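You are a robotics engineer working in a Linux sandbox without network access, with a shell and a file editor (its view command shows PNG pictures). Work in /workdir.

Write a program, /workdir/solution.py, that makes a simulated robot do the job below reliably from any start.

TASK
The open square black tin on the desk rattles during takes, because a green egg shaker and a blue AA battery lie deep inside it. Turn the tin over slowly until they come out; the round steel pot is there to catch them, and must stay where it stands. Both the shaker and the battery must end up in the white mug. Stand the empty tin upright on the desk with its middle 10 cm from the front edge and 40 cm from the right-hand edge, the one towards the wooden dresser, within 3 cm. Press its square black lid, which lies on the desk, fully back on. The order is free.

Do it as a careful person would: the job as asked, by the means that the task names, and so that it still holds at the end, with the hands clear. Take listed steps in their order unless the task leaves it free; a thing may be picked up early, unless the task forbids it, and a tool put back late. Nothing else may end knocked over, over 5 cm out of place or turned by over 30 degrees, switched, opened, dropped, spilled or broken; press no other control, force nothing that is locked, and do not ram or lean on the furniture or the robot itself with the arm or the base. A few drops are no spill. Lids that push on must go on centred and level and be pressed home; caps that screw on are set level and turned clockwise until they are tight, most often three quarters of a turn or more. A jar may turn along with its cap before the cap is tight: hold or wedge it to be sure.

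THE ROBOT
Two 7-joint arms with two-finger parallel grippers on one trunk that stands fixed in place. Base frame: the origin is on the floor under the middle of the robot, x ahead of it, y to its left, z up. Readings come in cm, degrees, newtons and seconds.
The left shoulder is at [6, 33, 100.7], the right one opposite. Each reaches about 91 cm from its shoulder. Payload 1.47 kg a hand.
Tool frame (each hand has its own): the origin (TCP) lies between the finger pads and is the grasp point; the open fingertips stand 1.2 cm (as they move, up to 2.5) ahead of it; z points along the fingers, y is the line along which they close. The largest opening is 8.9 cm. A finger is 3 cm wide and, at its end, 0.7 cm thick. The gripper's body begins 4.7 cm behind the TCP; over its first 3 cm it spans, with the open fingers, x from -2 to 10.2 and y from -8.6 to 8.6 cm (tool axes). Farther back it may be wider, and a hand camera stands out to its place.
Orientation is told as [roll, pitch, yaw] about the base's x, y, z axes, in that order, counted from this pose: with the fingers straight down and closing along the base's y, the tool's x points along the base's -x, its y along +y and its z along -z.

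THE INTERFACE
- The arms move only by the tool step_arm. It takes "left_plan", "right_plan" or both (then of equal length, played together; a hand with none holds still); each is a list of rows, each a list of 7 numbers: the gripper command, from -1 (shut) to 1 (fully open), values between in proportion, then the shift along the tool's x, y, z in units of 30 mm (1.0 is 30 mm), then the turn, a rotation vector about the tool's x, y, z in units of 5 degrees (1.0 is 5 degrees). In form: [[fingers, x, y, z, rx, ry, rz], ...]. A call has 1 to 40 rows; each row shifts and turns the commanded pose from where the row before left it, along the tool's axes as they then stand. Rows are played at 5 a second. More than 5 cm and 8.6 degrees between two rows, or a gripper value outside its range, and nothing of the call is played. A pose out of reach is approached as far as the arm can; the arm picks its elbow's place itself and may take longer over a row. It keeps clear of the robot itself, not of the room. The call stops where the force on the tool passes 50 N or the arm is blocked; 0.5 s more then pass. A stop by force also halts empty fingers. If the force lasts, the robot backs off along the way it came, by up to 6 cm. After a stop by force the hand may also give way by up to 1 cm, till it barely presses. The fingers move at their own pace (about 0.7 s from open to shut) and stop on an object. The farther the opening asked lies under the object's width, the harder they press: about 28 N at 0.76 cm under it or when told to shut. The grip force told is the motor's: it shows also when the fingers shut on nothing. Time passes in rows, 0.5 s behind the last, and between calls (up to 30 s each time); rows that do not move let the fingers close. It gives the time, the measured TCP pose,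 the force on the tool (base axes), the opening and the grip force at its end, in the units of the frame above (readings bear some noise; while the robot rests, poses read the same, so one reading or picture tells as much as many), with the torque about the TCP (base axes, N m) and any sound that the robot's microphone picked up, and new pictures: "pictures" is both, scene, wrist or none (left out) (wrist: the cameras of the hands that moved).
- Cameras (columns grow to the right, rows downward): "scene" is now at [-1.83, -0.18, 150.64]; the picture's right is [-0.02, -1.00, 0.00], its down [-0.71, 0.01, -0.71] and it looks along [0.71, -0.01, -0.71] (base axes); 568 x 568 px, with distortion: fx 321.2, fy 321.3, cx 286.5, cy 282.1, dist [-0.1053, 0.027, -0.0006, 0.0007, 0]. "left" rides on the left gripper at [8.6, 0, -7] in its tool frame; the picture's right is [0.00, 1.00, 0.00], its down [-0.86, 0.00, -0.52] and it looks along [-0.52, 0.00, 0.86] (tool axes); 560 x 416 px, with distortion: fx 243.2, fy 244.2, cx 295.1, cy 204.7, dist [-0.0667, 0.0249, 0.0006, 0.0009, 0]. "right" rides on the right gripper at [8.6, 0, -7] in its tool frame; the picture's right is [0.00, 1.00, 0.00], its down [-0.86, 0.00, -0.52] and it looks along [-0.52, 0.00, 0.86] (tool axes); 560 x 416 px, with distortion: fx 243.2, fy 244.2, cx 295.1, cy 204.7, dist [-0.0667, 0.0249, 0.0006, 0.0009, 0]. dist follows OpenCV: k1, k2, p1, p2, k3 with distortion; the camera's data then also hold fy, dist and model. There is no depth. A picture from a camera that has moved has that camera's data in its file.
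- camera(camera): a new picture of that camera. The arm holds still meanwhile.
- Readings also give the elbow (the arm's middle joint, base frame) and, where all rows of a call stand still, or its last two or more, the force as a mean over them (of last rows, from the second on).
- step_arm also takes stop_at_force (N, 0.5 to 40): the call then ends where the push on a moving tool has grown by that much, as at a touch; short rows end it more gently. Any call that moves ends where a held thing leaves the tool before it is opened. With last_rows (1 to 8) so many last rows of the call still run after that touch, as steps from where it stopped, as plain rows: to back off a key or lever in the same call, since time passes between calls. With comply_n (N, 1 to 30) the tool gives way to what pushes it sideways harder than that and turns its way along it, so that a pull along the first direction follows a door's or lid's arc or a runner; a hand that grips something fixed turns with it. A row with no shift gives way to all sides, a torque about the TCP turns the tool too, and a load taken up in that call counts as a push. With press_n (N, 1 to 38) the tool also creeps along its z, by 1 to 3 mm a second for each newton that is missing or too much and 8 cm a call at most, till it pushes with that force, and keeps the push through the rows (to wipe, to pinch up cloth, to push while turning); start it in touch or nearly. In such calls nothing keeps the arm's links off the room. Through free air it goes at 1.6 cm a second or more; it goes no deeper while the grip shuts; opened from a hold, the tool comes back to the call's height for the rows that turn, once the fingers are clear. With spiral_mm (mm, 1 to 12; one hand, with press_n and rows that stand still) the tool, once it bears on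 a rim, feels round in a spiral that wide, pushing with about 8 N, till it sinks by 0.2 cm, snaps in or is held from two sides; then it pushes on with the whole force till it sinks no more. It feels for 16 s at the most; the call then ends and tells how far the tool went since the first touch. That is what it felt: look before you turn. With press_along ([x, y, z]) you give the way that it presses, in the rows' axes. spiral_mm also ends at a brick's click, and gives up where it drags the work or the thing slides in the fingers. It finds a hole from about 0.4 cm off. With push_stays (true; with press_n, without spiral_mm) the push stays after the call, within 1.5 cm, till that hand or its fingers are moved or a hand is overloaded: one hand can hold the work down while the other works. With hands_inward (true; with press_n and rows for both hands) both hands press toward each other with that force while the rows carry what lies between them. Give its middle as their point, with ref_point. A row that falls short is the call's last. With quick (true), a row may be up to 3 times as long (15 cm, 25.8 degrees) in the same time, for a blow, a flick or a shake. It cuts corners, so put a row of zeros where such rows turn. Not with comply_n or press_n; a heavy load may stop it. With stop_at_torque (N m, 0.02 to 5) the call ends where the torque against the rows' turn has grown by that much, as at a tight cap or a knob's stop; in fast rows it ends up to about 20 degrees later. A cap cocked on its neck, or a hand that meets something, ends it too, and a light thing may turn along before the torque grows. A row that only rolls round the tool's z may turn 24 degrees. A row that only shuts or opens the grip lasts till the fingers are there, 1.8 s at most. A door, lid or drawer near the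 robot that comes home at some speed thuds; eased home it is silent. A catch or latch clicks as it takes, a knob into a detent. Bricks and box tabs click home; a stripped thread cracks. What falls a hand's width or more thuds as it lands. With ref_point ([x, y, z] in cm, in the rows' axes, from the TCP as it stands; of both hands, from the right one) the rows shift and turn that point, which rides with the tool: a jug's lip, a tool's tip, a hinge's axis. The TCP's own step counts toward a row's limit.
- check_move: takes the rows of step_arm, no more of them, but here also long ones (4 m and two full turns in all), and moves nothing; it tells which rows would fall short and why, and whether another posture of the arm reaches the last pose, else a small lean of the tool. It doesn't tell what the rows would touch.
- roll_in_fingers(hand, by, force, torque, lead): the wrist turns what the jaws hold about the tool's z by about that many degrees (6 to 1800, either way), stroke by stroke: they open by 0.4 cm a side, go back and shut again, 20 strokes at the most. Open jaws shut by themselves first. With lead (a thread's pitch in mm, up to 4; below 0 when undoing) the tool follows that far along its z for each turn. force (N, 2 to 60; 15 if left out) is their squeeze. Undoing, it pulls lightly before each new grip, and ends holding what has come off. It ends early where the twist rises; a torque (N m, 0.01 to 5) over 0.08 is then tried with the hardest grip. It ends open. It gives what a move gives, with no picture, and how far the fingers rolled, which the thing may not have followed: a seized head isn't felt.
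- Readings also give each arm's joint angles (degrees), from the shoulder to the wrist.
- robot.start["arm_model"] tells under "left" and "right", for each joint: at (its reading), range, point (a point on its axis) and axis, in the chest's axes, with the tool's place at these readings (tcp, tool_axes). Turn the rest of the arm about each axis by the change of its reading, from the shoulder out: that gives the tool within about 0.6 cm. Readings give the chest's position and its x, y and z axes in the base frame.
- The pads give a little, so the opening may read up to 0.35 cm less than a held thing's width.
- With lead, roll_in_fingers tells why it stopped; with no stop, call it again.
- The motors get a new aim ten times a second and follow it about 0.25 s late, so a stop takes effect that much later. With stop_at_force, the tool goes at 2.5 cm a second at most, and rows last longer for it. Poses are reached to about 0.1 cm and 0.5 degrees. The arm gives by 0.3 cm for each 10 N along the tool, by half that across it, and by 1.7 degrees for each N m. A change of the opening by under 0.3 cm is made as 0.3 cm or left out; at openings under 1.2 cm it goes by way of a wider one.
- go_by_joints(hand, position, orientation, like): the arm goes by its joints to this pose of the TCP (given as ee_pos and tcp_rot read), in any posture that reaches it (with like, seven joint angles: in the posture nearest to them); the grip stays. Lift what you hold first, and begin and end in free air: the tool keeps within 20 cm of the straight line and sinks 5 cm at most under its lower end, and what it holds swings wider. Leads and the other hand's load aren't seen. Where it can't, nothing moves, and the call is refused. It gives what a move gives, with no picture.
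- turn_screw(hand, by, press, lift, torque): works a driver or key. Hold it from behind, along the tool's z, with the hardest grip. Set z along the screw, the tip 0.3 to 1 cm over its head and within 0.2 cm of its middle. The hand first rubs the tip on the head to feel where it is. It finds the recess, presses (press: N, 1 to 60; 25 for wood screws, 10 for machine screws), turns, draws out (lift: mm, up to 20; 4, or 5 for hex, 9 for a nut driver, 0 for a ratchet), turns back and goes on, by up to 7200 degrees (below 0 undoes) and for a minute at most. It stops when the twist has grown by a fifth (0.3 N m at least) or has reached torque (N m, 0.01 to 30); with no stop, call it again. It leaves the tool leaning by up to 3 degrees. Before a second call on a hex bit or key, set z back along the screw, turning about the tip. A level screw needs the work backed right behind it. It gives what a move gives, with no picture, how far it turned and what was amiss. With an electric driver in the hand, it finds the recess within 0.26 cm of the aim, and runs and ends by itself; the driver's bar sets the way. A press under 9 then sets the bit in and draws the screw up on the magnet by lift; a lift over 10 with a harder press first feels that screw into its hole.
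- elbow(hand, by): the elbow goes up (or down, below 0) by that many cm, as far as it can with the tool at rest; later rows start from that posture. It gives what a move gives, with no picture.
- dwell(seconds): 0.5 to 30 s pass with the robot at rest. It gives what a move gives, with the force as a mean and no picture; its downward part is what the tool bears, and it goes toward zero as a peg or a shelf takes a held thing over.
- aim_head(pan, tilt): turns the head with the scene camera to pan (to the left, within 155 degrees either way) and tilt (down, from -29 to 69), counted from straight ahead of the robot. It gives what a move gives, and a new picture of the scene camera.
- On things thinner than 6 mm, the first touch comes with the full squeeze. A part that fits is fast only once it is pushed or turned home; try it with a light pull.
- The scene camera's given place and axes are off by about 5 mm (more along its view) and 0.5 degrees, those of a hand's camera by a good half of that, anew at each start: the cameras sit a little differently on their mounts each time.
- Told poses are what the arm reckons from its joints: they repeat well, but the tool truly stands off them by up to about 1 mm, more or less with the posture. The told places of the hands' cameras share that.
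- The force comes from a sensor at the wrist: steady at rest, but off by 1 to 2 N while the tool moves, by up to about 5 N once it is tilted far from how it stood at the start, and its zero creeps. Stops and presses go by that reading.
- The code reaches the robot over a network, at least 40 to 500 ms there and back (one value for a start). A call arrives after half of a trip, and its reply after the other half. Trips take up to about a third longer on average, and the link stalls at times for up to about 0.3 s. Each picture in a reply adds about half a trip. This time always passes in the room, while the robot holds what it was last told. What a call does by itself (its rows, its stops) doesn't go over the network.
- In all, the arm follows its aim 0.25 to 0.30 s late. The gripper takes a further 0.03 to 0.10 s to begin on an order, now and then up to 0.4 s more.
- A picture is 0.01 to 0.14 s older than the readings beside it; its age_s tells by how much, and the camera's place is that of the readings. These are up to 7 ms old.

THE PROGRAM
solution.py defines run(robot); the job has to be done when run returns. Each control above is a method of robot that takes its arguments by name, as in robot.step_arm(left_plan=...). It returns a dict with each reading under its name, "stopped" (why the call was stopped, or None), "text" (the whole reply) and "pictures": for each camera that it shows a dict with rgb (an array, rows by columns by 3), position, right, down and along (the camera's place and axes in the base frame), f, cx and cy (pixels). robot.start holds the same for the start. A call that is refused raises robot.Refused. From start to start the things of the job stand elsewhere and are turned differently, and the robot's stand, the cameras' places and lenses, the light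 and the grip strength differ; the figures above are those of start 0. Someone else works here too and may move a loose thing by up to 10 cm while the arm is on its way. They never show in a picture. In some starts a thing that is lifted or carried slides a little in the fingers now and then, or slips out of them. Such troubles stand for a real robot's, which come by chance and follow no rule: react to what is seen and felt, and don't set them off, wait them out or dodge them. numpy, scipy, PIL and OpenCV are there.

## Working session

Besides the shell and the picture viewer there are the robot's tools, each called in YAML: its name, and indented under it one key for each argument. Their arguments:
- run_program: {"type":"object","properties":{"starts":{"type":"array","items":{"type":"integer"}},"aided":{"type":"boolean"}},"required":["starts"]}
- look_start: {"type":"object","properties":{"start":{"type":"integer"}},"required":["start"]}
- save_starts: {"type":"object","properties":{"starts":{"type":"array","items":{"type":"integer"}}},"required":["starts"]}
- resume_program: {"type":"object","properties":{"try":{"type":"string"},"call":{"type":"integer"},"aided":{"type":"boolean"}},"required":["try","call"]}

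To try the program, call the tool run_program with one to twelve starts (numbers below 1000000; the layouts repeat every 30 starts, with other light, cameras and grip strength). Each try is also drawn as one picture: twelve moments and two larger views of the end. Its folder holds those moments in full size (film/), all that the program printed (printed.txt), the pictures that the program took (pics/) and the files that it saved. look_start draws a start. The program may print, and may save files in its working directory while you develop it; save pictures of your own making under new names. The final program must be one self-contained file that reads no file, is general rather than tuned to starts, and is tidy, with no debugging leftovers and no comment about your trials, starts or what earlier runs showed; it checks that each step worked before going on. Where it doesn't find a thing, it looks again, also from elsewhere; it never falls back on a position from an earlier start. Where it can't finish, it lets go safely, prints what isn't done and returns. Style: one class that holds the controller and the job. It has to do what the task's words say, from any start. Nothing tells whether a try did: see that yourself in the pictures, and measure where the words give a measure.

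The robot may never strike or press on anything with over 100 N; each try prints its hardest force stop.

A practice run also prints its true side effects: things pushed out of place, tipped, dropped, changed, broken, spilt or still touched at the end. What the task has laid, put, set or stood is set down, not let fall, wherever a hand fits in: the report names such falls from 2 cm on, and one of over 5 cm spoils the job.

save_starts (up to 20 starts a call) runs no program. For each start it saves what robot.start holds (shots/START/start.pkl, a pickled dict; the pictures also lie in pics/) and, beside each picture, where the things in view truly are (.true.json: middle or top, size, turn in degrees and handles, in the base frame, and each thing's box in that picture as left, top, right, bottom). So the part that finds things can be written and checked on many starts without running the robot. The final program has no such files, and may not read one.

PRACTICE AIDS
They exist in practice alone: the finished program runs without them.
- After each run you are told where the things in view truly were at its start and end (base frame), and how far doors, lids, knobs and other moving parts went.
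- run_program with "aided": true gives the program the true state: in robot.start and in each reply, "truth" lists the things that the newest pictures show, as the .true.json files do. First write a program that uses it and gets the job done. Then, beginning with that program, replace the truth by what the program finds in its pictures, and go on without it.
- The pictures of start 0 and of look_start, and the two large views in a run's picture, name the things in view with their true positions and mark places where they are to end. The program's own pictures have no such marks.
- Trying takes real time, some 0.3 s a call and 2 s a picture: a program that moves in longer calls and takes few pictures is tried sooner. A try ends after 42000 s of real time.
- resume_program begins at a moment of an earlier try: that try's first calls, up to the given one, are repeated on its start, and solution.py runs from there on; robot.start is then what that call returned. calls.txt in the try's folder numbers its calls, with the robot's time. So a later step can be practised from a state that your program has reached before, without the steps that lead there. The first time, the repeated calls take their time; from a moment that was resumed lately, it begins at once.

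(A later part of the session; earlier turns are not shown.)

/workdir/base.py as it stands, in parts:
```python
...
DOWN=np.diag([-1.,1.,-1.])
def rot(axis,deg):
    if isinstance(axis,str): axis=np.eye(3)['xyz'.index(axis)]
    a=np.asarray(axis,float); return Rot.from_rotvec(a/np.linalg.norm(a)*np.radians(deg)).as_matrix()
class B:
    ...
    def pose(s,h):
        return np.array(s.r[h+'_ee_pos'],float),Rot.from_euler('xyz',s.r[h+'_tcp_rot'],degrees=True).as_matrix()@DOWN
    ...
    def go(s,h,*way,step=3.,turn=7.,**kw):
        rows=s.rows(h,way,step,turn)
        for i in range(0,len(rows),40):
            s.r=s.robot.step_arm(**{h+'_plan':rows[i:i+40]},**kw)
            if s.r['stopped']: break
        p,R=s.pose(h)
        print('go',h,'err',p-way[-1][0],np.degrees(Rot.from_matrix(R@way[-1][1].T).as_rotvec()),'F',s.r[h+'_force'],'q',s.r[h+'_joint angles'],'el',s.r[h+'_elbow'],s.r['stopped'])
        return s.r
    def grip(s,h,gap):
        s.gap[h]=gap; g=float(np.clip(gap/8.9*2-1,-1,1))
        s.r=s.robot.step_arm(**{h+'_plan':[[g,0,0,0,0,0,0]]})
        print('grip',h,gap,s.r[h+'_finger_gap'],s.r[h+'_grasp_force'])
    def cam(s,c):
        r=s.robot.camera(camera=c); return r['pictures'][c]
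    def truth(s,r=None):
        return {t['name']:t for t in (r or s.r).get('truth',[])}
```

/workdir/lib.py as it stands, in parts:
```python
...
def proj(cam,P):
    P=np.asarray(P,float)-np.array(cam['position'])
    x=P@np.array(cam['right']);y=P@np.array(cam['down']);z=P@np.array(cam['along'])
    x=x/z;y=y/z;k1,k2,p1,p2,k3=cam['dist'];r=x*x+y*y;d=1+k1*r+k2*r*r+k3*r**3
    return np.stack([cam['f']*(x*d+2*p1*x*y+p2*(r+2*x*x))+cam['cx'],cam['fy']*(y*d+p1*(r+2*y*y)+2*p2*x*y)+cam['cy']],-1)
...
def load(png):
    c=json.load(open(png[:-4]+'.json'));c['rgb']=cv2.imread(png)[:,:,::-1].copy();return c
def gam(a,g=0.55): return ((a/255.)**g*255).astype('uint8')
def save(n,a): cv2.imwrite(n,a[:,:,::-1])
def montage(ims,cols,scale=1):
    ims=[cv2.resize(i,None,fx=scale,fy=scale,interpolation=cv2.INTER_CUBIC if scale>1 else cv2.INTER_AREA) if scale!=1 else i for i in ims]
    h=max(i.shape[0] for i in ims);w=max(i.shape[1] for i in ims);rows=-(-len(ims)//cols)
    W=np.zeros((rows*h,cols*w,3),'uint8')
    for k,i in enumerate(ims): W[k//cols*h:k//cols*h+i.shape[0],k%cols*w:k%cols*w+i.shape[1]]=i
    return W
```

View /workdir/tmp/a.png

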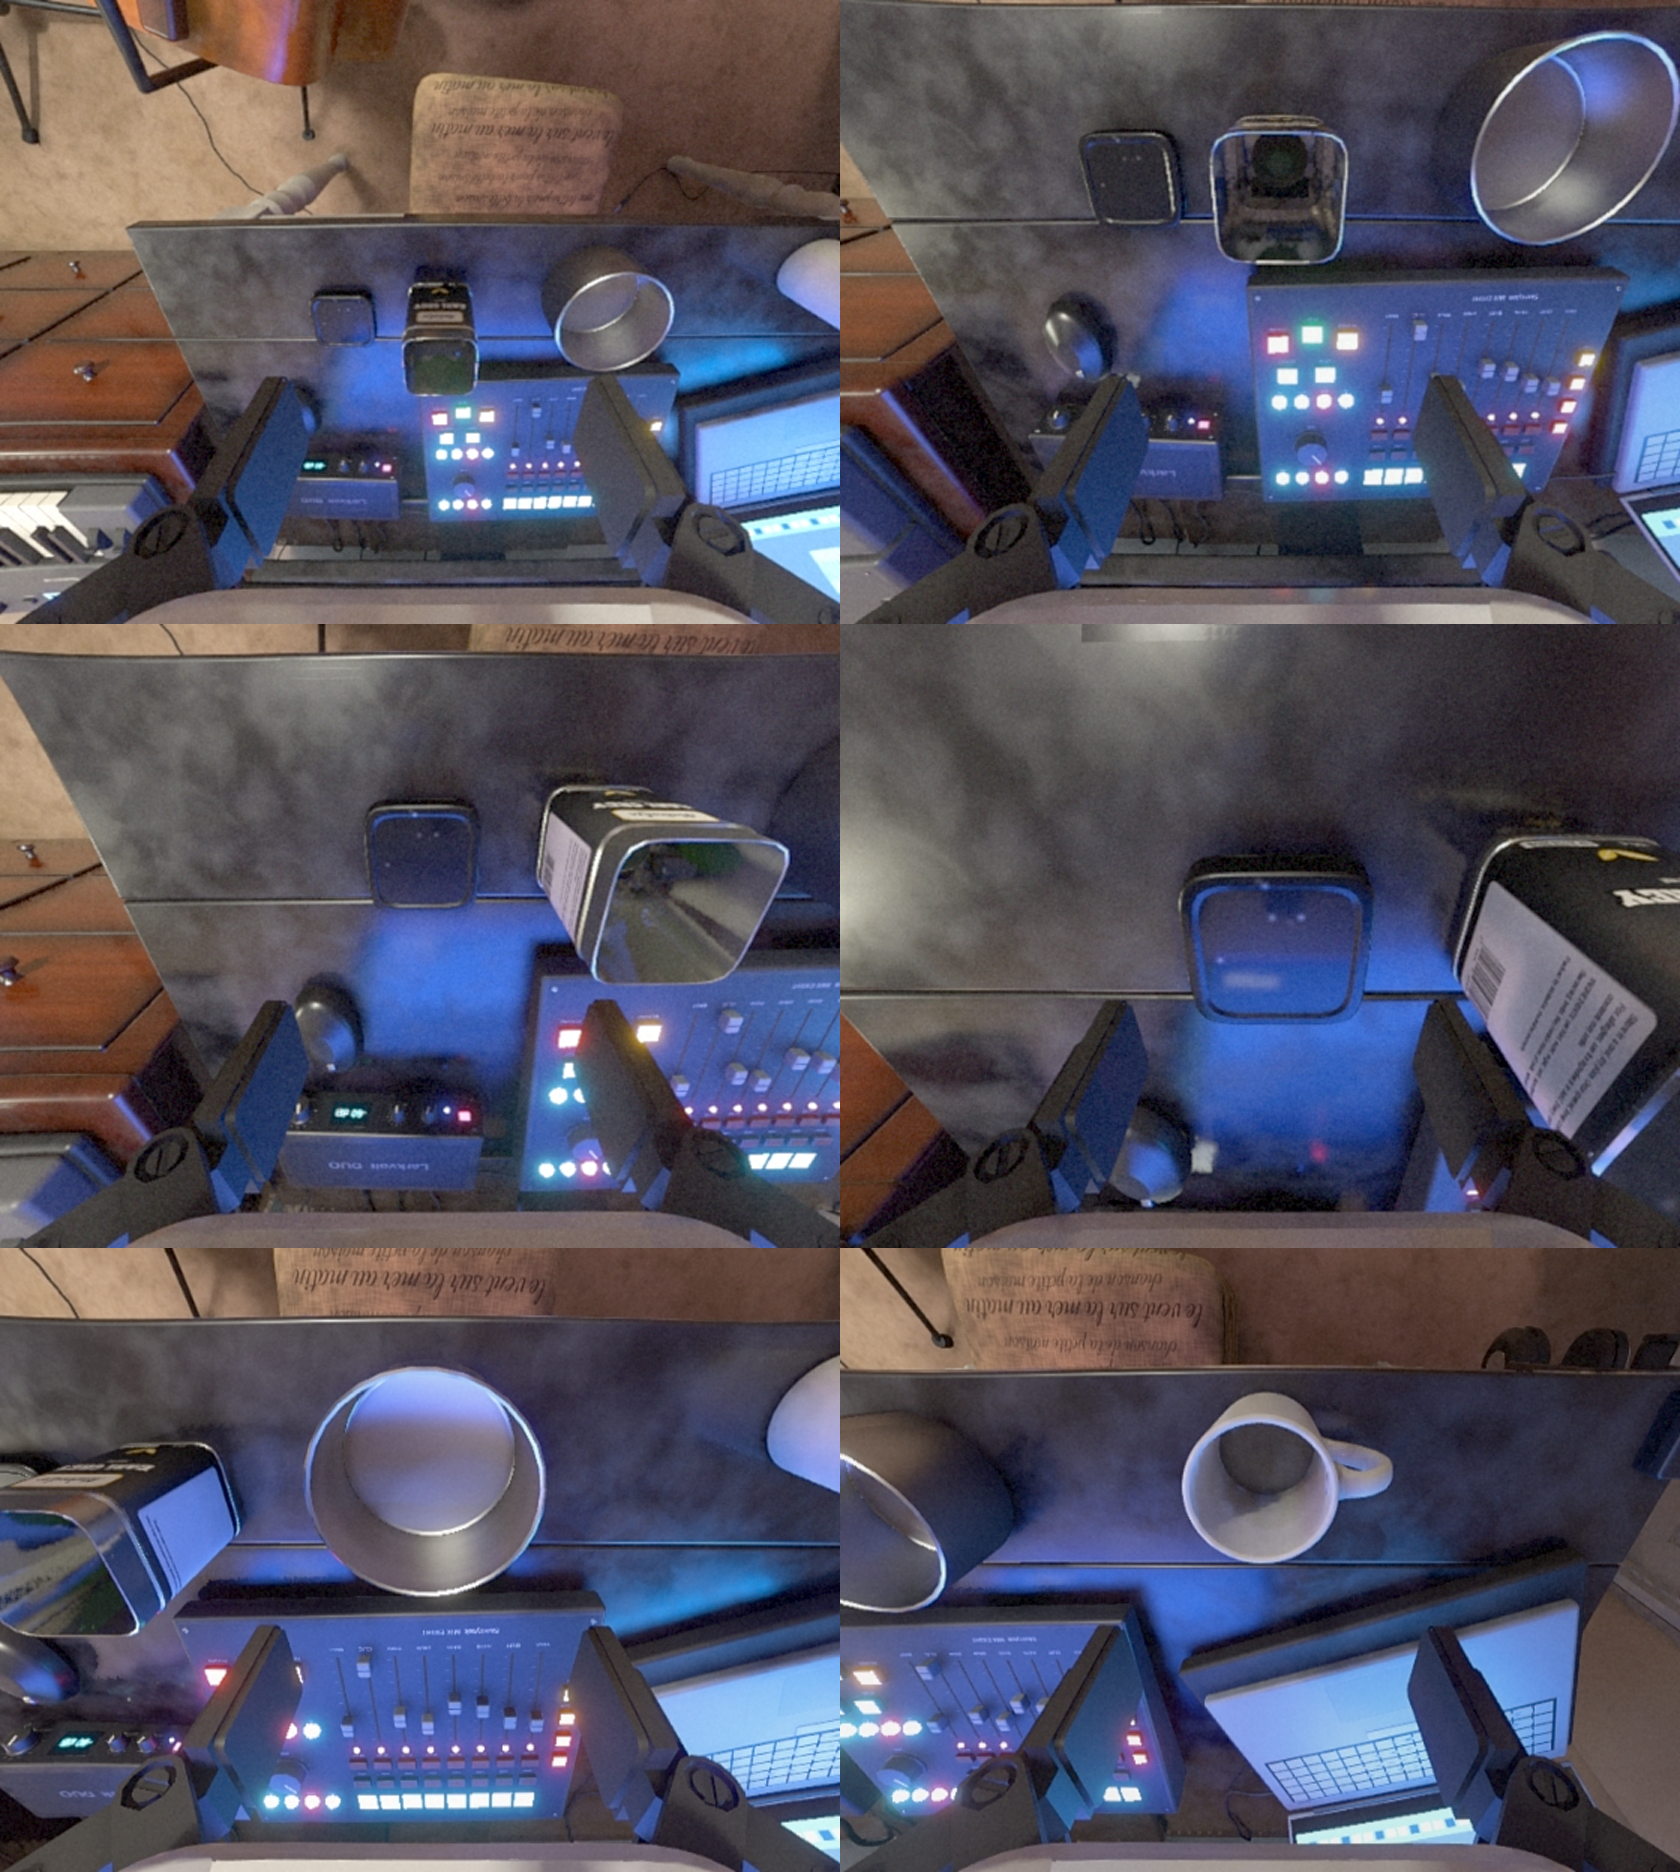

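View /workdir/tmp/b.png

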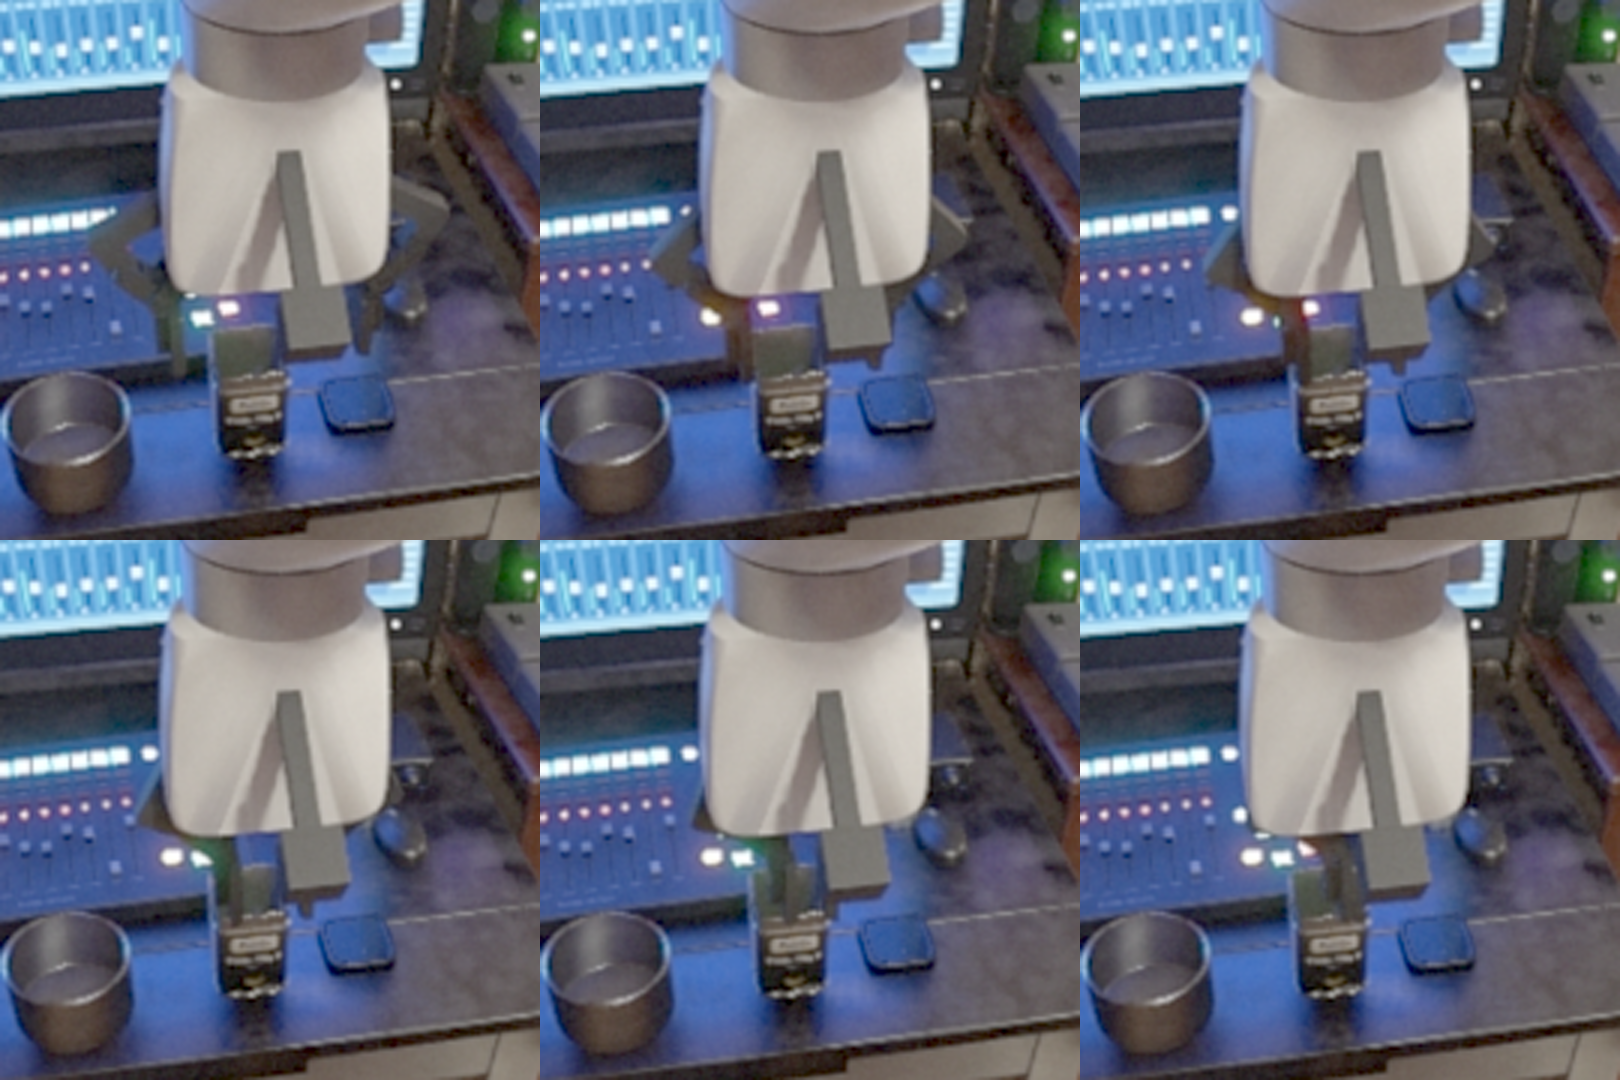

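```bash
cd /workdir; cat > e1.py <<'EOF'
def run(robot):
    b=B(robot)
    R=rot('z',90)@DOWN
    b.go('left',([42,15,108],R))
    R=rot('x',-90)@R
    b.go('left',([42,5,100],R),([42,-6,100],R))
    b.go('right',([48,-5,119],rot('y',15)@DOWN))
    for g in (8.9,7.4,6,4.3,3,1.4,0):
        b.grip('left',g); b.cam('right');b.cam('left')
    print(b.pose('left'))
    b.grip('left',4.3)
    b.go('left',([42,-6,100],rot('y',90)@R)); b.cam('right')
    print(b.pose('left'))
EOF
cat base.py e1.py > solution.py
```

```text
(no output)
```

run_program:
  starts: [2]

```text
start 2: the program ran to its end; ended at 27 s after 27 calls; force stops 0; side effects: none; picture: runs/004_start2/film.png
truly, at the start (base frame, cm): tea tin middle [67.0, -17.0, 81.6], turned -90.0 degrees; cleaning tank middle [64.1, 4.2, 79.8], turned 92.0 degrees; desk top top [64.5, 3.5, 76.0], turned -90.0 degrees; mug middle [60.8, 23.2, 80.7], turned -121.0 degrees; acoustic guitar d string tuning peg middle [42.9, -45.3, 112.4], turned to 0.0 degrees (shut -720.0, open 720.0); acoustic guitar a string tuning peg middle [41.9, -44.8, 108.4], turned to 0.0 degrees (shut -720.0, open 720.0); acoustic guitar low e tuning peg middle [41.0, -44.4, 104.5], turned to 0.0 degrees (shut -720.0, open 720.0); acoustic guitar g string tuning peg middle [38.5, -55.8, 112.3], turned to -0.0 degrees (shut -720.0, open 720.0); acoustic guitar b string tuning peg middle [37.5, -55.3, 108.4], turned to -0.0 degrees (shut -720.0, open 720.0); acoustic guitar high e tuning peg middle [36.6, -54.9, 104.4], turned to -0.0 degrees (shut -720.0, open 720.0)
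truly, at the end (base frame, cm): tea tin middle [67.0, -17.0, 81.6], turned -90.0 degrees; cleaning tank middle [64.1, 4.2, 79.8], turned 92.0 degrees; desk top top [64.5, 3.5, 76.0], turned -90.0 degrees; mug middle [60.8, 23.2, 80.7], turned -121.0 degrees; acoustic guitar low e tuning peg middle [41.0, -44.4, 104.5], turned to 0.0 degrees (shut -720.0, open 720.0); acoustic guitar a string tuning peg middle [41.9, -44.8, 108.4], turned to 0.0 degrees (shut -720.0, open 720.0); acoustic guitar d string tuning peg middle [42.9, -45.3, 112.4], turned to 0.0 degrees (shut -720.0, open 720.0); lid middle [68.0, -29.0, 76.9], turned -90.0 degrees; click fader middle [80.5, -4.0, 80.2], slid to -0.0 (shut 0.0, open 10.0); fader controller play button middle [81.1, -13.9, 79.8], slid to -0.0 (shut 0.0, open 0.2); fader controller rewind button middle [81.8, -10.6, 79.9], slid to -0.0 (shut 0.0, open 0.2)
truly, parts that move: acoustic guitar d string tuning peg turns from -720 (shut) to 720 (open) degrees: 0 at the start, 0 to 0 on the way, 0 at the end; acoustic guitar a string tuning peg turns from -720 (shut) to 720 (open) degrees: 0 at the start, 0 to 0 on the way, 0 at the end; acoustic guitar low e tuning peg turns from -720 (shut) to 720 (open) degrees: 0 at the start, 0 to 0 on the way, 0 at the end; acoustic guitar g string tuning peg turns from -720 (shut) to 720 (open) degrees: -0 at the start, -0 to -0 on the way, -0 at the end; acoustic guitar b string tuning peg turns from -720 (shut) to 720 (open) degrees: -0 at the start, -0 to -0 on the way, -0 at the end; acoustic guitar high e tuning peg turns from -720 (shut) to 720 (open) degrees: -0 at the start, -0 to -0 on the way, -0 at the end; click fader slides from 0 (shut) to 100 (open) mm: -0 at the start,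 -0 to -0 on the way, -0 at the end; fader controller play button slides from 0 (shut) to 2 (open) mm: -0 at the start, -0 to -0 on the way, -0 at the end
go left err [-0.04  0.04  0.03] [-0.   0.2  0.3] F [-0.2, 0.1, 0.3] q [30.6, -14.7, -3.5, 113.6, -0.8, 81.3, -62.4] el [4.09, 34.52, 130.38] None
go left err [-0.03 -0.04  0.04] [-0.02 -0.1  -0.3 ] F [0.6, 0.1, 0.4] q [51.3, 7.0, -27.8, 137.5, 111.0, 78.9, -145.3] el [13.01, 28.11, 129.19] None
go right err [-0.42 -0.45  0.13] [ 0.1  -0.6  -0.03] F [0.2, 0.1, -0.1] q [38.5, 39.4, -38.7, 22.0, 35.7, 135.1, -152.7] el [25.09, -22.01, 120.7] None
grip left 8.9 8.89 0.0
grip left 7.4 7.38 0.1
grip left 6 5.98 0.0
grip left 4.3 4.27 0.2
grip left 3 3.01 0.0
grip left 1.4 1.4 0.0
grip left 0 0.0 22.0
(array([ 41.89,  -6.06, 100.08]), array([[-0.  , -1.  , -0.01],
       [ 0.  ,  0.01, -1.  ],
       [ 1.  , -0.  ,  0.  ]]))
grip left 4.3 4.3 0.0
go left err [ 0.03 -0.09 -0.03] [-0.1 -0.1 -0.1] F [0.2, 0.3, 0.5] q [52.7, 7.0, -29.0, 137.7, 111.4, 78.8, -55.4] el [12.9, 28.1, 129.19] None
(array([42.03, -6.09, 99.97]), array([[ 1., -0., -0.],
       [-0.,  0., -1.],
       [ 0.,  1.,  0.]]))
```

```bash
cd /workdir; cat > tmp/g.py <<'EOF'
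import sys; sys.path.insert(0,'/workdir')
from lib import *
import glob
fs=sorted(glob.glob('runs/004_start2/pics/*_right.png'))[1:]
ims=[]
for k,f in enumerate(fs):
    c=load(f)
    p=np.array([41.89,-6.06,100.08]) if k<7 else np.array([42.03,-6.09,99.97])
    S=22
    a,z=np.meshgrid(np.arange(-10*S,10*S)/S,np.arange(-14*S,4*S)/S)
    P=p+np.stack([a,-z,0*a+ (1.0)],-1)
    uv=proj(c,P).astype('float32')
    im=gam(cv2.remap(c['rgb'],uv[...,0],uv[...,1],cv2.INTER_CUBIC),0.5).copy()
    for i in range(-10,10):
        for j in range(-14,4):
            cv2.circle(im,((i+10)*S,(j+14)*S),2 if (i%5==0 and j%5==0) else 1,(255,255,0) if i*j else (255,0,0),-1)
    ims.append(im)
save('tmp/a.png',montage(ims,4))
EOF
python3 tmp/g.py
```

```text
(no output)
```

View /workdir/tmp/a.png

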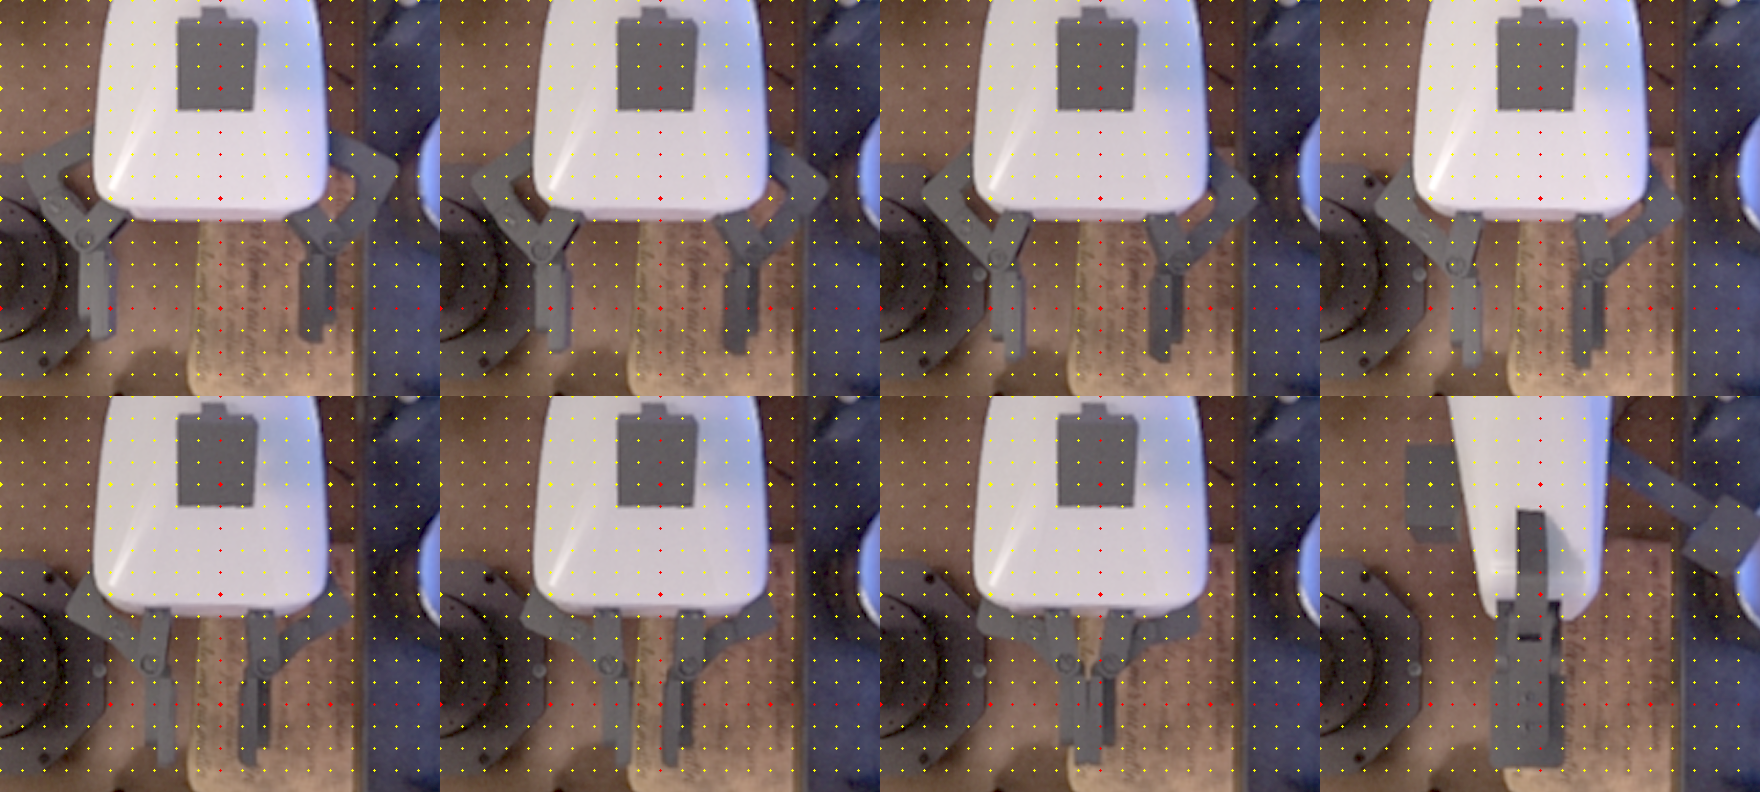

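```bash
cd /workdir; cat > e1.py <<'EOF'
def show(b,cam):
    r=b.robot.camera(camera=cam); T=b.truth(r)
    for n in ('tea tin','egg shaker','aa cell','cleaning tank','lid','mug'):
        if n in T: print('   ',n,T[n]['centre'],T[n]['yaw'],T[n]['tilt'],T[n].get('foot_top_z'))
    return T
def run(robot):
    b=B(robot)
    T=b.truth(); tin=np.array(T['tea tin']['centre']); pot=np.array(T['cleaning tank']['centre'])
    b.go('left',([40,30,112],DOWN))
    R=rot('z',-90)@DOWN
    b.go('right',([48,-10,108],R))
    R=rot('z',180)@DOWN
    b.go('right',([tin[0]-14,tin[1],102],R))
    Rg=rot('y',-78)@R
    b.go('right',([tin[0]-10,tin[1],93],rot('y',-45)@R))
    b.go('right',([tin[0]-8,tin[1],85],Rg)); show(b,'right')
    pg=np.array([tin[0]-0.8,tin[1],83.5])
    b.go('right',(pg,Rg),step=1.5); show(b,'right')
    b.grip('right',0)
    lip=np.array([tin[0],tin[1]+3.7,87.3]); off=pg-lip
    b.go('right',(pg+[0,0,3],Rg),step=1); show(b,'right'); show(b,'scene')
    def at(th,y,z): 
        Q=rot('x',-th); return np.array([pot[0],pot[1]+y,z])+Q@off,Q@Rg
    b.go('right',at(0,-10,96),step=1.5)
    b.go('right',at(30,-6,94),at(60,-3,89),at(75,-2.5,87.5),step=1.5,turn=4); show(b,'scene')
    for th,z in ((90,86.3),(105,85.3),(120,84.6),(135,84.4),(150,84.4)):
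        r=b.go('right',at(th,-2.5,z),step=1,turn=1.5); print(r['text'].split('\n')[-1], r['right_wrist_torque'],r.get('sound')); show(b,'scene')
    print(r['text'])
    b.go('right',at(150,-2.5,87),at(90,-4,90),at(45,-7,94),at(0,-10,96),step=1.5,turn=5)
    b.go('right',(pg+[0,0,2],Rg),step=1.5)
    b.go('right',(pg-[0,0,1],Rg),step=0.3,stop_at_force=4)
    b.grip('right',8.9)
    b.go('right',([tin[0]-8,tin[1],85],Rg),([tin[0]-12,tin[1]-3,100],rot('y',-45)@R))
    b.go('left',([pot[0]+2,pot[1]+3,100],DOWN),([pot[0]+5,pot[1],92],DOWN)); show(b,'left')
EOF
cat base.py e1.py > solution.py
```

```text
(no output)
```

run_program:
  starts: [0]
  aided: true

```text
start 0: the program ran to its end; ended at 64 s after 32 calls; force stops 0; side effects: none; picture: runs/005_start0/film.png
truly, at the start (base frame, cm): tea tin middle [67.0, -12.0, 81.6], turned -90.0 degrees; cleaning tank middle [64.5, 6.4, 79.8], turned -73.0 degrees; desk top top [64.5, 8.5, 76.0], turned -90.0 degrees; mug middle [61.2, 34.9, 80.7], turned 92.0 degrees; acoustic guitar a string tuning peg middle [41.9, -39.9, 108.4], turned to 0.0 degrees (shut -720.0, open 720.0); acoustic guitar d string tuning peg middle [42.9, -40.3, 112.4], turned to 0.0 degrees (shut -720.0, open 720.0); acoustic guitar low e tuning peg middle [41.0, -39.4, 104.5], turned to 0.0 degrees (shut -720.0, open 720.0); acoustic guitar b string tuning peg middle [37.5, -50.3, 108.4], turned to -0.0 degrees (shut -720.0, open 720.0); acoustic guitar g string tuning peg middle [38.5, -50.8, 112.3], turned to -0.0 degrees (shut -720.0, open 720.0); acoustic guitar high e tuning peg middle [36.6, -49.9, 104.4], turned to -0.0 degrees (shut -720.0, open 720.0)
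truly, at the end (base frame, cm): tea tin middle [67.2, -11.8, 81.6], turned -89.0 degrees; cleaning tank middle [64.5, 6.5, 79.8], turned -73.0 degrees; desk top top [64.5, 8.5, 76.0], turned -90.0 degrees; egg shaker middle [62.5, 6.3, 78.3], turned 39.0 degrees; mug middle [61.2, 34.9, 80.7], turned 92.0 degrees; aa cell middle [63.7, 9.2, 77.1], turned 6.0 degrees; click fader middle [80.5, 0.9, 80.2], slid to -0.0 (shut 0.0, open 10.0); bass fader middle [84.8, 8.4, 80.7], slid to 4.5 (shut 0.0, open 10.0); keys fader middle [85.2, 10.9, 80.7], slid to 5.0 (shut 0.0, open 10.0); echo fader middle [86.4, 3.6, 80.8], slid to 6.0 (shut 0.0, open 10.0); drums fader middle [87.3, 6.1, 80.9], slid to 7.0 (shut 0.0, open 10.0); fader controller rewind button middle [81.8, -5.6, 79.9], slid to -0.0 (shut 0.0, open 0.2); guitar fader middle [86.6, 13.4, 80.9], slid to 6.5 (shut 0.0, open 10.0); fader controller new button middle [84.0, 18.7, 80.2], slid to -0.0 (shut 0.0, open 0.2); desk pull-out board middle [79.0, 10.0, 71.7], slid to 0.0 (shut 0.0, open 26.0); master fader middle [87.8, -1.3, 80.9], slid to 7.2 (shut 0.0, open 10.0)
truly, parts that move: acoustic guitar a string tuning peg turns from -720 (shut) to 720 (open) degrees: 0 at the start, 0 to 0 on the way, 0 at the end; acoustic guitar d string tuning peg turns from -720 (shut) to 720 (open) degrees: 0 at the start, 0 to 0 on the way, 0 at the end; acoustic guitar low e tuning peg turns from -720 (shut) to 720 (open) degrees: 0 at the start, 0 to 0 on the way, 0 at the end; acoustic guitar b string tuning peg turns from -720 (shut) to 720 (open) degrees: -0 at the start, -0 to -0 on the way, -0 at the end; acoustic guitar g string tuning peg turns from -720 (shut) to 720 (open) degrees: -0 at the start, -0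 to -0 on the way, -0 at the end; acoustic guitar high e tuning peg turns from -720 (shut) to 720 (open) degrees: -0 at the start, -0 to -0 on the way, -0 at the end; fader controller play button slides from 0 (shut) to 2 (open) mm: -0 at the start, -0 to -0 on the way, -0 at the end; click fader slides from 0 (shut) to 100 (open) mm: -0 at the start, -0 to -0 on the way, -0 at the end
] -73.0 0 [76.0, 83.6]
    mug [61.2, 34.9, 80.7] 92.0 0 [76.0, 85.5]
go right err [-0.01  0.05  0.06] [-0.04 -0.33 -0.06] F [0.2, 0.4, -2.5] q [72.4, 51.4, -27.8, 100.2, -111.5, 68.0, 11.3] el [16.1, -9.21, 115.29] None
head pan, tilt: [-1.2, 45.1] [0.05, 0.0, -0.06] None
    tea tin [64.6, 4.6, 91.0] 89.0 150 [84.2, 97.7]
    egg shaker [62.5, 6.3, 78.3] 39.0 115 [74.5, 82.2]
    aa cell [63.7, 9.2, 77.1] 6.0 14 [76.3, 77.9]
    cleaning tank [64.5, 6.5, 79.8] -73.0 0 [76.0, 83.6]
    mug [61.2, 34.9, 80.7] 92.0 0 [76.0, 85.5]
clock: 43.4
left_ee_pos: [40.07, 30.05, 112.03]
left_tcp_rot: [0.0, 0.0, 0.0]
left_force: [-0.2, -0.1, -0.1]
left_wrist_torque: [0.0, -0.04, 0.0]
left_finger_gap: 8.89
left_grasp_force: 0.1
left_joint angles: [27.1, -26.6, -16.1, 115.9, -7.2, 89.8, -167.4]
left_elbow: [-1.0, 38.2, 129.19]
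right_ee_pos: [63.69, 5.25, 89.6]
right_tcp_rot: [110.4, -57.8, -113.6]
right_force: [0.2, 0.4, -2.5]
right_wrist_torque: [0.05, 0.0, -0.06]
right_finger_gap: 7.37
right_grasp_force: 27.7
right_joint angles: [72.4, 51.4, -27.8, 100.2, -111.5, 68.0, 11.3]
right_elbow: [16.1, -9.21, 115.29]
right joints allow a turn about the tool's z of: [170.0, -190.0]
chest position: [-0.0, 0.01, 100.7]
chest axes: [[1.0, 0.0, -0.0001], [0.0, 1.0, 0.0], [0.0001, 0.0, 1.0]]
head pan, tilt: [-1.2, 45.1]
go right err [-0.09  0.03  0.02] [-0.46  0.09 -0.15] F [0.4, 0.5, -2.3] q [51.6, 20.6, -19.9, 122.6, -133.5, 44.2, 157.9] el [16.71, -22.41, 126.39] None
go right err [ 0.08  0.04 -0.04] [-0.04 -0.   -0.2 ] F [0.1, 0.4, -2.2] q [47.0, 30.9, -21.1, 120.8, -144.5, 47.1, 172.0] el [20.5, -20.21, 123.29] None
go right err [0.03 0.   1.46] [0.02 0.2  0.3 ] F [0.3, 0.3, 0.1] q [46.2, 32.9, -20.2, 120.5, -145.6, 48.3, 173.7] el [21.19, -19.8, 122.6] stopped in row 8 (right hand): the force on the tool changed by as much as was asked; the commanded pose now lies on the row's line, as far along as the tool got
grip right 8.9 8.89 0.1
go right err [-0.08 -0.05 -0.03] [ 0.14 -0.1  -0.26] F [0.6, 0.6, -0.1] q [46.0, -11.5, -24.7, 137.3, -64.8, 20.9, 75.9] el [6.8, -35.41, 130.38] None
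go left err [-0.01  0.04  0.08] [0. 0. 0.] F [-0.1, -0.4, 0.3] q [26.8, 51.6, -9.0, 48.3, 7.1, 80.5, -159.9] el [29.7, 21.9, 114.79] None
    tea tin [67.2, -11.8, 81.6] -89.0 0 [76.0, 87.3]
    egg shaker [62.5, 6.3, 78.3] 39.0 115 [74.5, 82.2]
    aa cell [63.7, 9.2, 77.1] 6.0 14 [76.3, 77.9]
    cleaning tank [64.5, 6.5, 79.8] -73.0 0 [76.0, 83.6]
    mug [61.2, 34.9, 80.7] 92.0 0 [76.0, 85.5]
```

```bash
cd /workdir; grep -E "^go|^grip|egg|aa cell|tea tin" runs/005_start0/printed.txt | cut -c1-200 | head -48; python3 -c "
from lib import *
import glob
fs=sorted(glob.glob('runs/005_start0/pics/*.png'))[3:]
print(fs)
ims=[]
for f in fs:
    a=gam(load(f)['rgb'],0.6)
    ims.append(cv2.resize(a[180:388,130:410],(560,416),interpolation=cv2.INTER_CUBIC) if 'scene' in f else a)
save('tmp/a.png',montage(ims,3))
"
```

```text
go left err [0.06 0.02 0.04] [-0.1  0.  -0.1] F [-0.1, -0.5, 0.0] q [27.0, -26.6, -16.1, 115.9, -7.1, 89.8, -167.5] el [-1.01, 38.2, 129.21] None
go right err [0.03 0.   0.03] [-0.  -0.2 -0.2] F [0.0, 0.0, 0.3] q [55.2, 0.0, -26.5, 98.3, -0.1, 81.5, -61.0] el [10.61, -30.51, 130.01] None
go right err [-0.03  0.04 -0.05] [0.  0.3 0. ] F [-0.2, 0.0, -0.2] q [51.0, 8.3, -29.1, 99.4, 4.3, 73.6, 21.0] el [13.5, -27.8, 129.0] None
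go right err [-0.02 -0.08  0.05] [0.07 0.1  0.17] F [0.0, 0.1, -0.3] q [50.3, 3.6, -29.6, 131.7, -79.7, 13.2, 95.5] el [12.1, -29.78, 129.69] None
go right err [ 0.07 -0.12  0.1 ] [-0.08 -0.4   0.01] F [0.5, 0.5, -0.3] q [59.5, 24.6, -27.1, 134.8, -140.8, 53.5, 174.3] el [16.41, -20.09, 125.39] None
    tea tin [67.0, -12.0, 81.6] -90.0 0 [76.0, 87.3]
go right err [-0.06  0.06 -0.13] [-0.02  0.   -0.1 ] F [0.3, 0.3, 0.0] q [50.1, 34.8, -23.8, 120.2, -144.5, 48.0, 175.7] el [20.88, -18.51, 121.99] None
    tea tin [67.0, -12.0, 81.6] -90.0 0 [76.0, 87.3]
    egg shaker [65.9, -12.0, 79.1] -90.0 0 [76.4, 81.8]
    aa cell [68.6, -12.0, 77.1] -90.0 0 [76.4, 77.8]
grip right 0 7.37 27.8
go right err [0.05 0.   0.06] [-0.06  0.1  -0.19] F [0.6, 0.2, -3.2] q [45.7, 28.9, -20.0, 121.3, -144.4, 46.5, 170.3] el [20.21, -20.98, 123.99] None
    tea tin [67.2, -11.9, 84.8] -89.0 0 [79.2, 90.5]
    egg shaker [66.1, -11.9, 82.3] -89.0 0 [79.6, 85.0]
    aa cell [68.9, -11.8, 80.3] -89.0 2 [79.6, 81.0]
    tea tin [67.2, -11.8, 84.8] -89.0 0 [79.2, 90.5]
    egg shaker [66.1, -11.9, 82.3] -89.0 0 [79.6, 85.0]
    aa cell [68.8, -11.8, 80.3] -89.0 2 [79.5, 81.0]
go right err [-0.04 -0.04 -0.06] [-0.02  0.2   0.3 ] F [0.2, 0.2, -3.1] q [49.8, 20.3, -18.4, 122.8, -134.8, 44.2, 158.7] el [16.93, -22.72, 126.4] None
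go right err [ 0.04  0.01 -0.06] [-0.08 -0.07 -0.11] F [0.1, 0.2, -3.4] q [63.6, 37.5, -21.5, 109.1, -109.8, 59.9, 77.6] el [17.39, -14.41, 121.01] None
    tea tin [64.6, -2.2, 89.6] -86.0 75 [84.5, 94.7]
    egg shaker [63.4, -4.3, 87.8] -88.0 74 [85.0, 90.6]
    aa cell [66.0, -6.4, 87.7] -145.0 65 [85.1, 90.3]
go right err [0.   0.03 0.09] [ 0.34  0.13 -0.2 ] F [0.1, 0.3, -3.1] q [66.5, 40.4, -23.7, 107.3, -108.4, 61.8, 64.2] el [17.0, -13.11, 119.9] None
    tea tin [64.6, -1.4, 90.0] -18.0 90 [86.2, 93.8]
    egg shaker [63.4, -3.9, 88.8] -59.0 89 [86.6, 91.0]
    aa cell [65.9, -5.9, 89.2] -179.0 74 [86.5, 91.9]
go right err [-0.01  0.   -0.04] [-0.04 -0.    0.31] F [-0.1, 0.1, -2.5] q [68.2, 43.5, -24.6, 105.6, -108.9, 64.4, 51.2] el [16.8, -11.9, 118.71] None
    tea tin [64.7, -0.3, 90.2] 86.0 105 [85.2, 95.3]
    egg shaker [62.5, 6.3, 78.3] 39.0 115 [74.5, 82.2]
    aa cell [63.7, 9.2, 77.1] 6.0 14 [76.3, 77.9]
go right err [ 0.05 -0.05  0.03] [-0.11 -0.38  0.11] F [0.4, 0.4, -2.4] q [69.6, 46.8, -25.5, 103.4, -109.2, 66.6, 37.9] el [16.69, -10.7, 117.29] None
    tea tin [64.7, 1.1, 90.5] 89.0 120 [84.5, 96.6]
    egg shaker [62.5, 6.3, 78.3] 39.0 115 [74.5, 82.2]
    aa cell [63.7, 9.2, 77.1] 6.0 14 [76.3, 77.9]
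go right err [ 0.03 -0.01 -0.03] [ 0.19  0.43 -0.02] F [0.3, 0.2, -2.3] q [70.9, 48.8, -26.5, 101.7, -110.0, 66.9, 24.2] el [16.5, -10.0, 116.5] None
    tea tin [64.7, 2.8, 90.8] 88.0 135 [84.1, 97.5]
    egg shaker [62.5, 6.3, 78.3] 39.0 115 [74.5, 82.2]
    aa cell [63.7, 9.2, 77.1] 6.0 14 [76.3, 77.9]
go right err [-0.01  0.05  0.06] [-0.04 -0.33 -0.06] F [0.2, 0.4, -2.5] q [72.4, 51.4, -27.8, 100.2, -111.5, 68.0, 11.3] el [16.1, -9.21, 115.29] None
    tea tin [64.6, 4.6, 91.0] 89.0 150 [84.2, 97.7]
    egg shaker [62.5, 6.3, 78.3] 39.0 115 [74.5, 82.2]
    aa cell [63.7, 9.2, 77.1] 6.0 14 [76.3, 77.9]
go right err [-0.09  0.03  0.02] [-0.46  0.09 -0.15] F [0.4, 0.5, -2.3] q [51.6, 20.6, -19.9, 122.6, -133.5, 44.2, 157.9] el [16.71, -22.41, 126.39] None
go right err [ 0.08  0.04 -0.04] [-0.04 -0.   -0.2 ] F [0.1, 0.4, -2.2] q [47.0, 30.9, -21.1, 120.8, -144.5, 47.1, 172.0] el [20.5, -20.21, 123.29] None
go right err [0.03 0.   1.46] [0.02 0.2  0.3 ] F [0.3, 0.3, 0.1] q [46.2, 32.9, -20.2, 120.5, -145.6, 48.3, 173.7] el [21.19, -19.8, 122.6] stopped in row 8 (right hand): the force on the tool changed
grip right 8.9 8.89 0.1
go right err [-0.08 -0.05 -0.03] [ 0.14 -0.1  -0.26] F [0.6, 0.6, -0.1] q [46.0, -11.5, -24.7, 137.3, -64.8, 20.9, 75.9] el [6.8, -35.41, 130.38] None
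['runs/005_start0/pics/008_right.png', 'runs/005_start0/pics/011_right.png', 'runs/005_start0/pics/014_right.png', 'runs/005_start0/pics/015_scene.png', 'runs/005_start0/pics/019_scene.png', 'runs/005_start0/pics/021_scene.png', 'runs/005_start0/pics/023_scene.png', 'runs/005_start0/pics/025_scene.png', 'runs/005_start0/pics/027_scene.png', 'runs/005_start0/pics/029_scene.png', 'runs/005_start0/pics/039_left.png']
```

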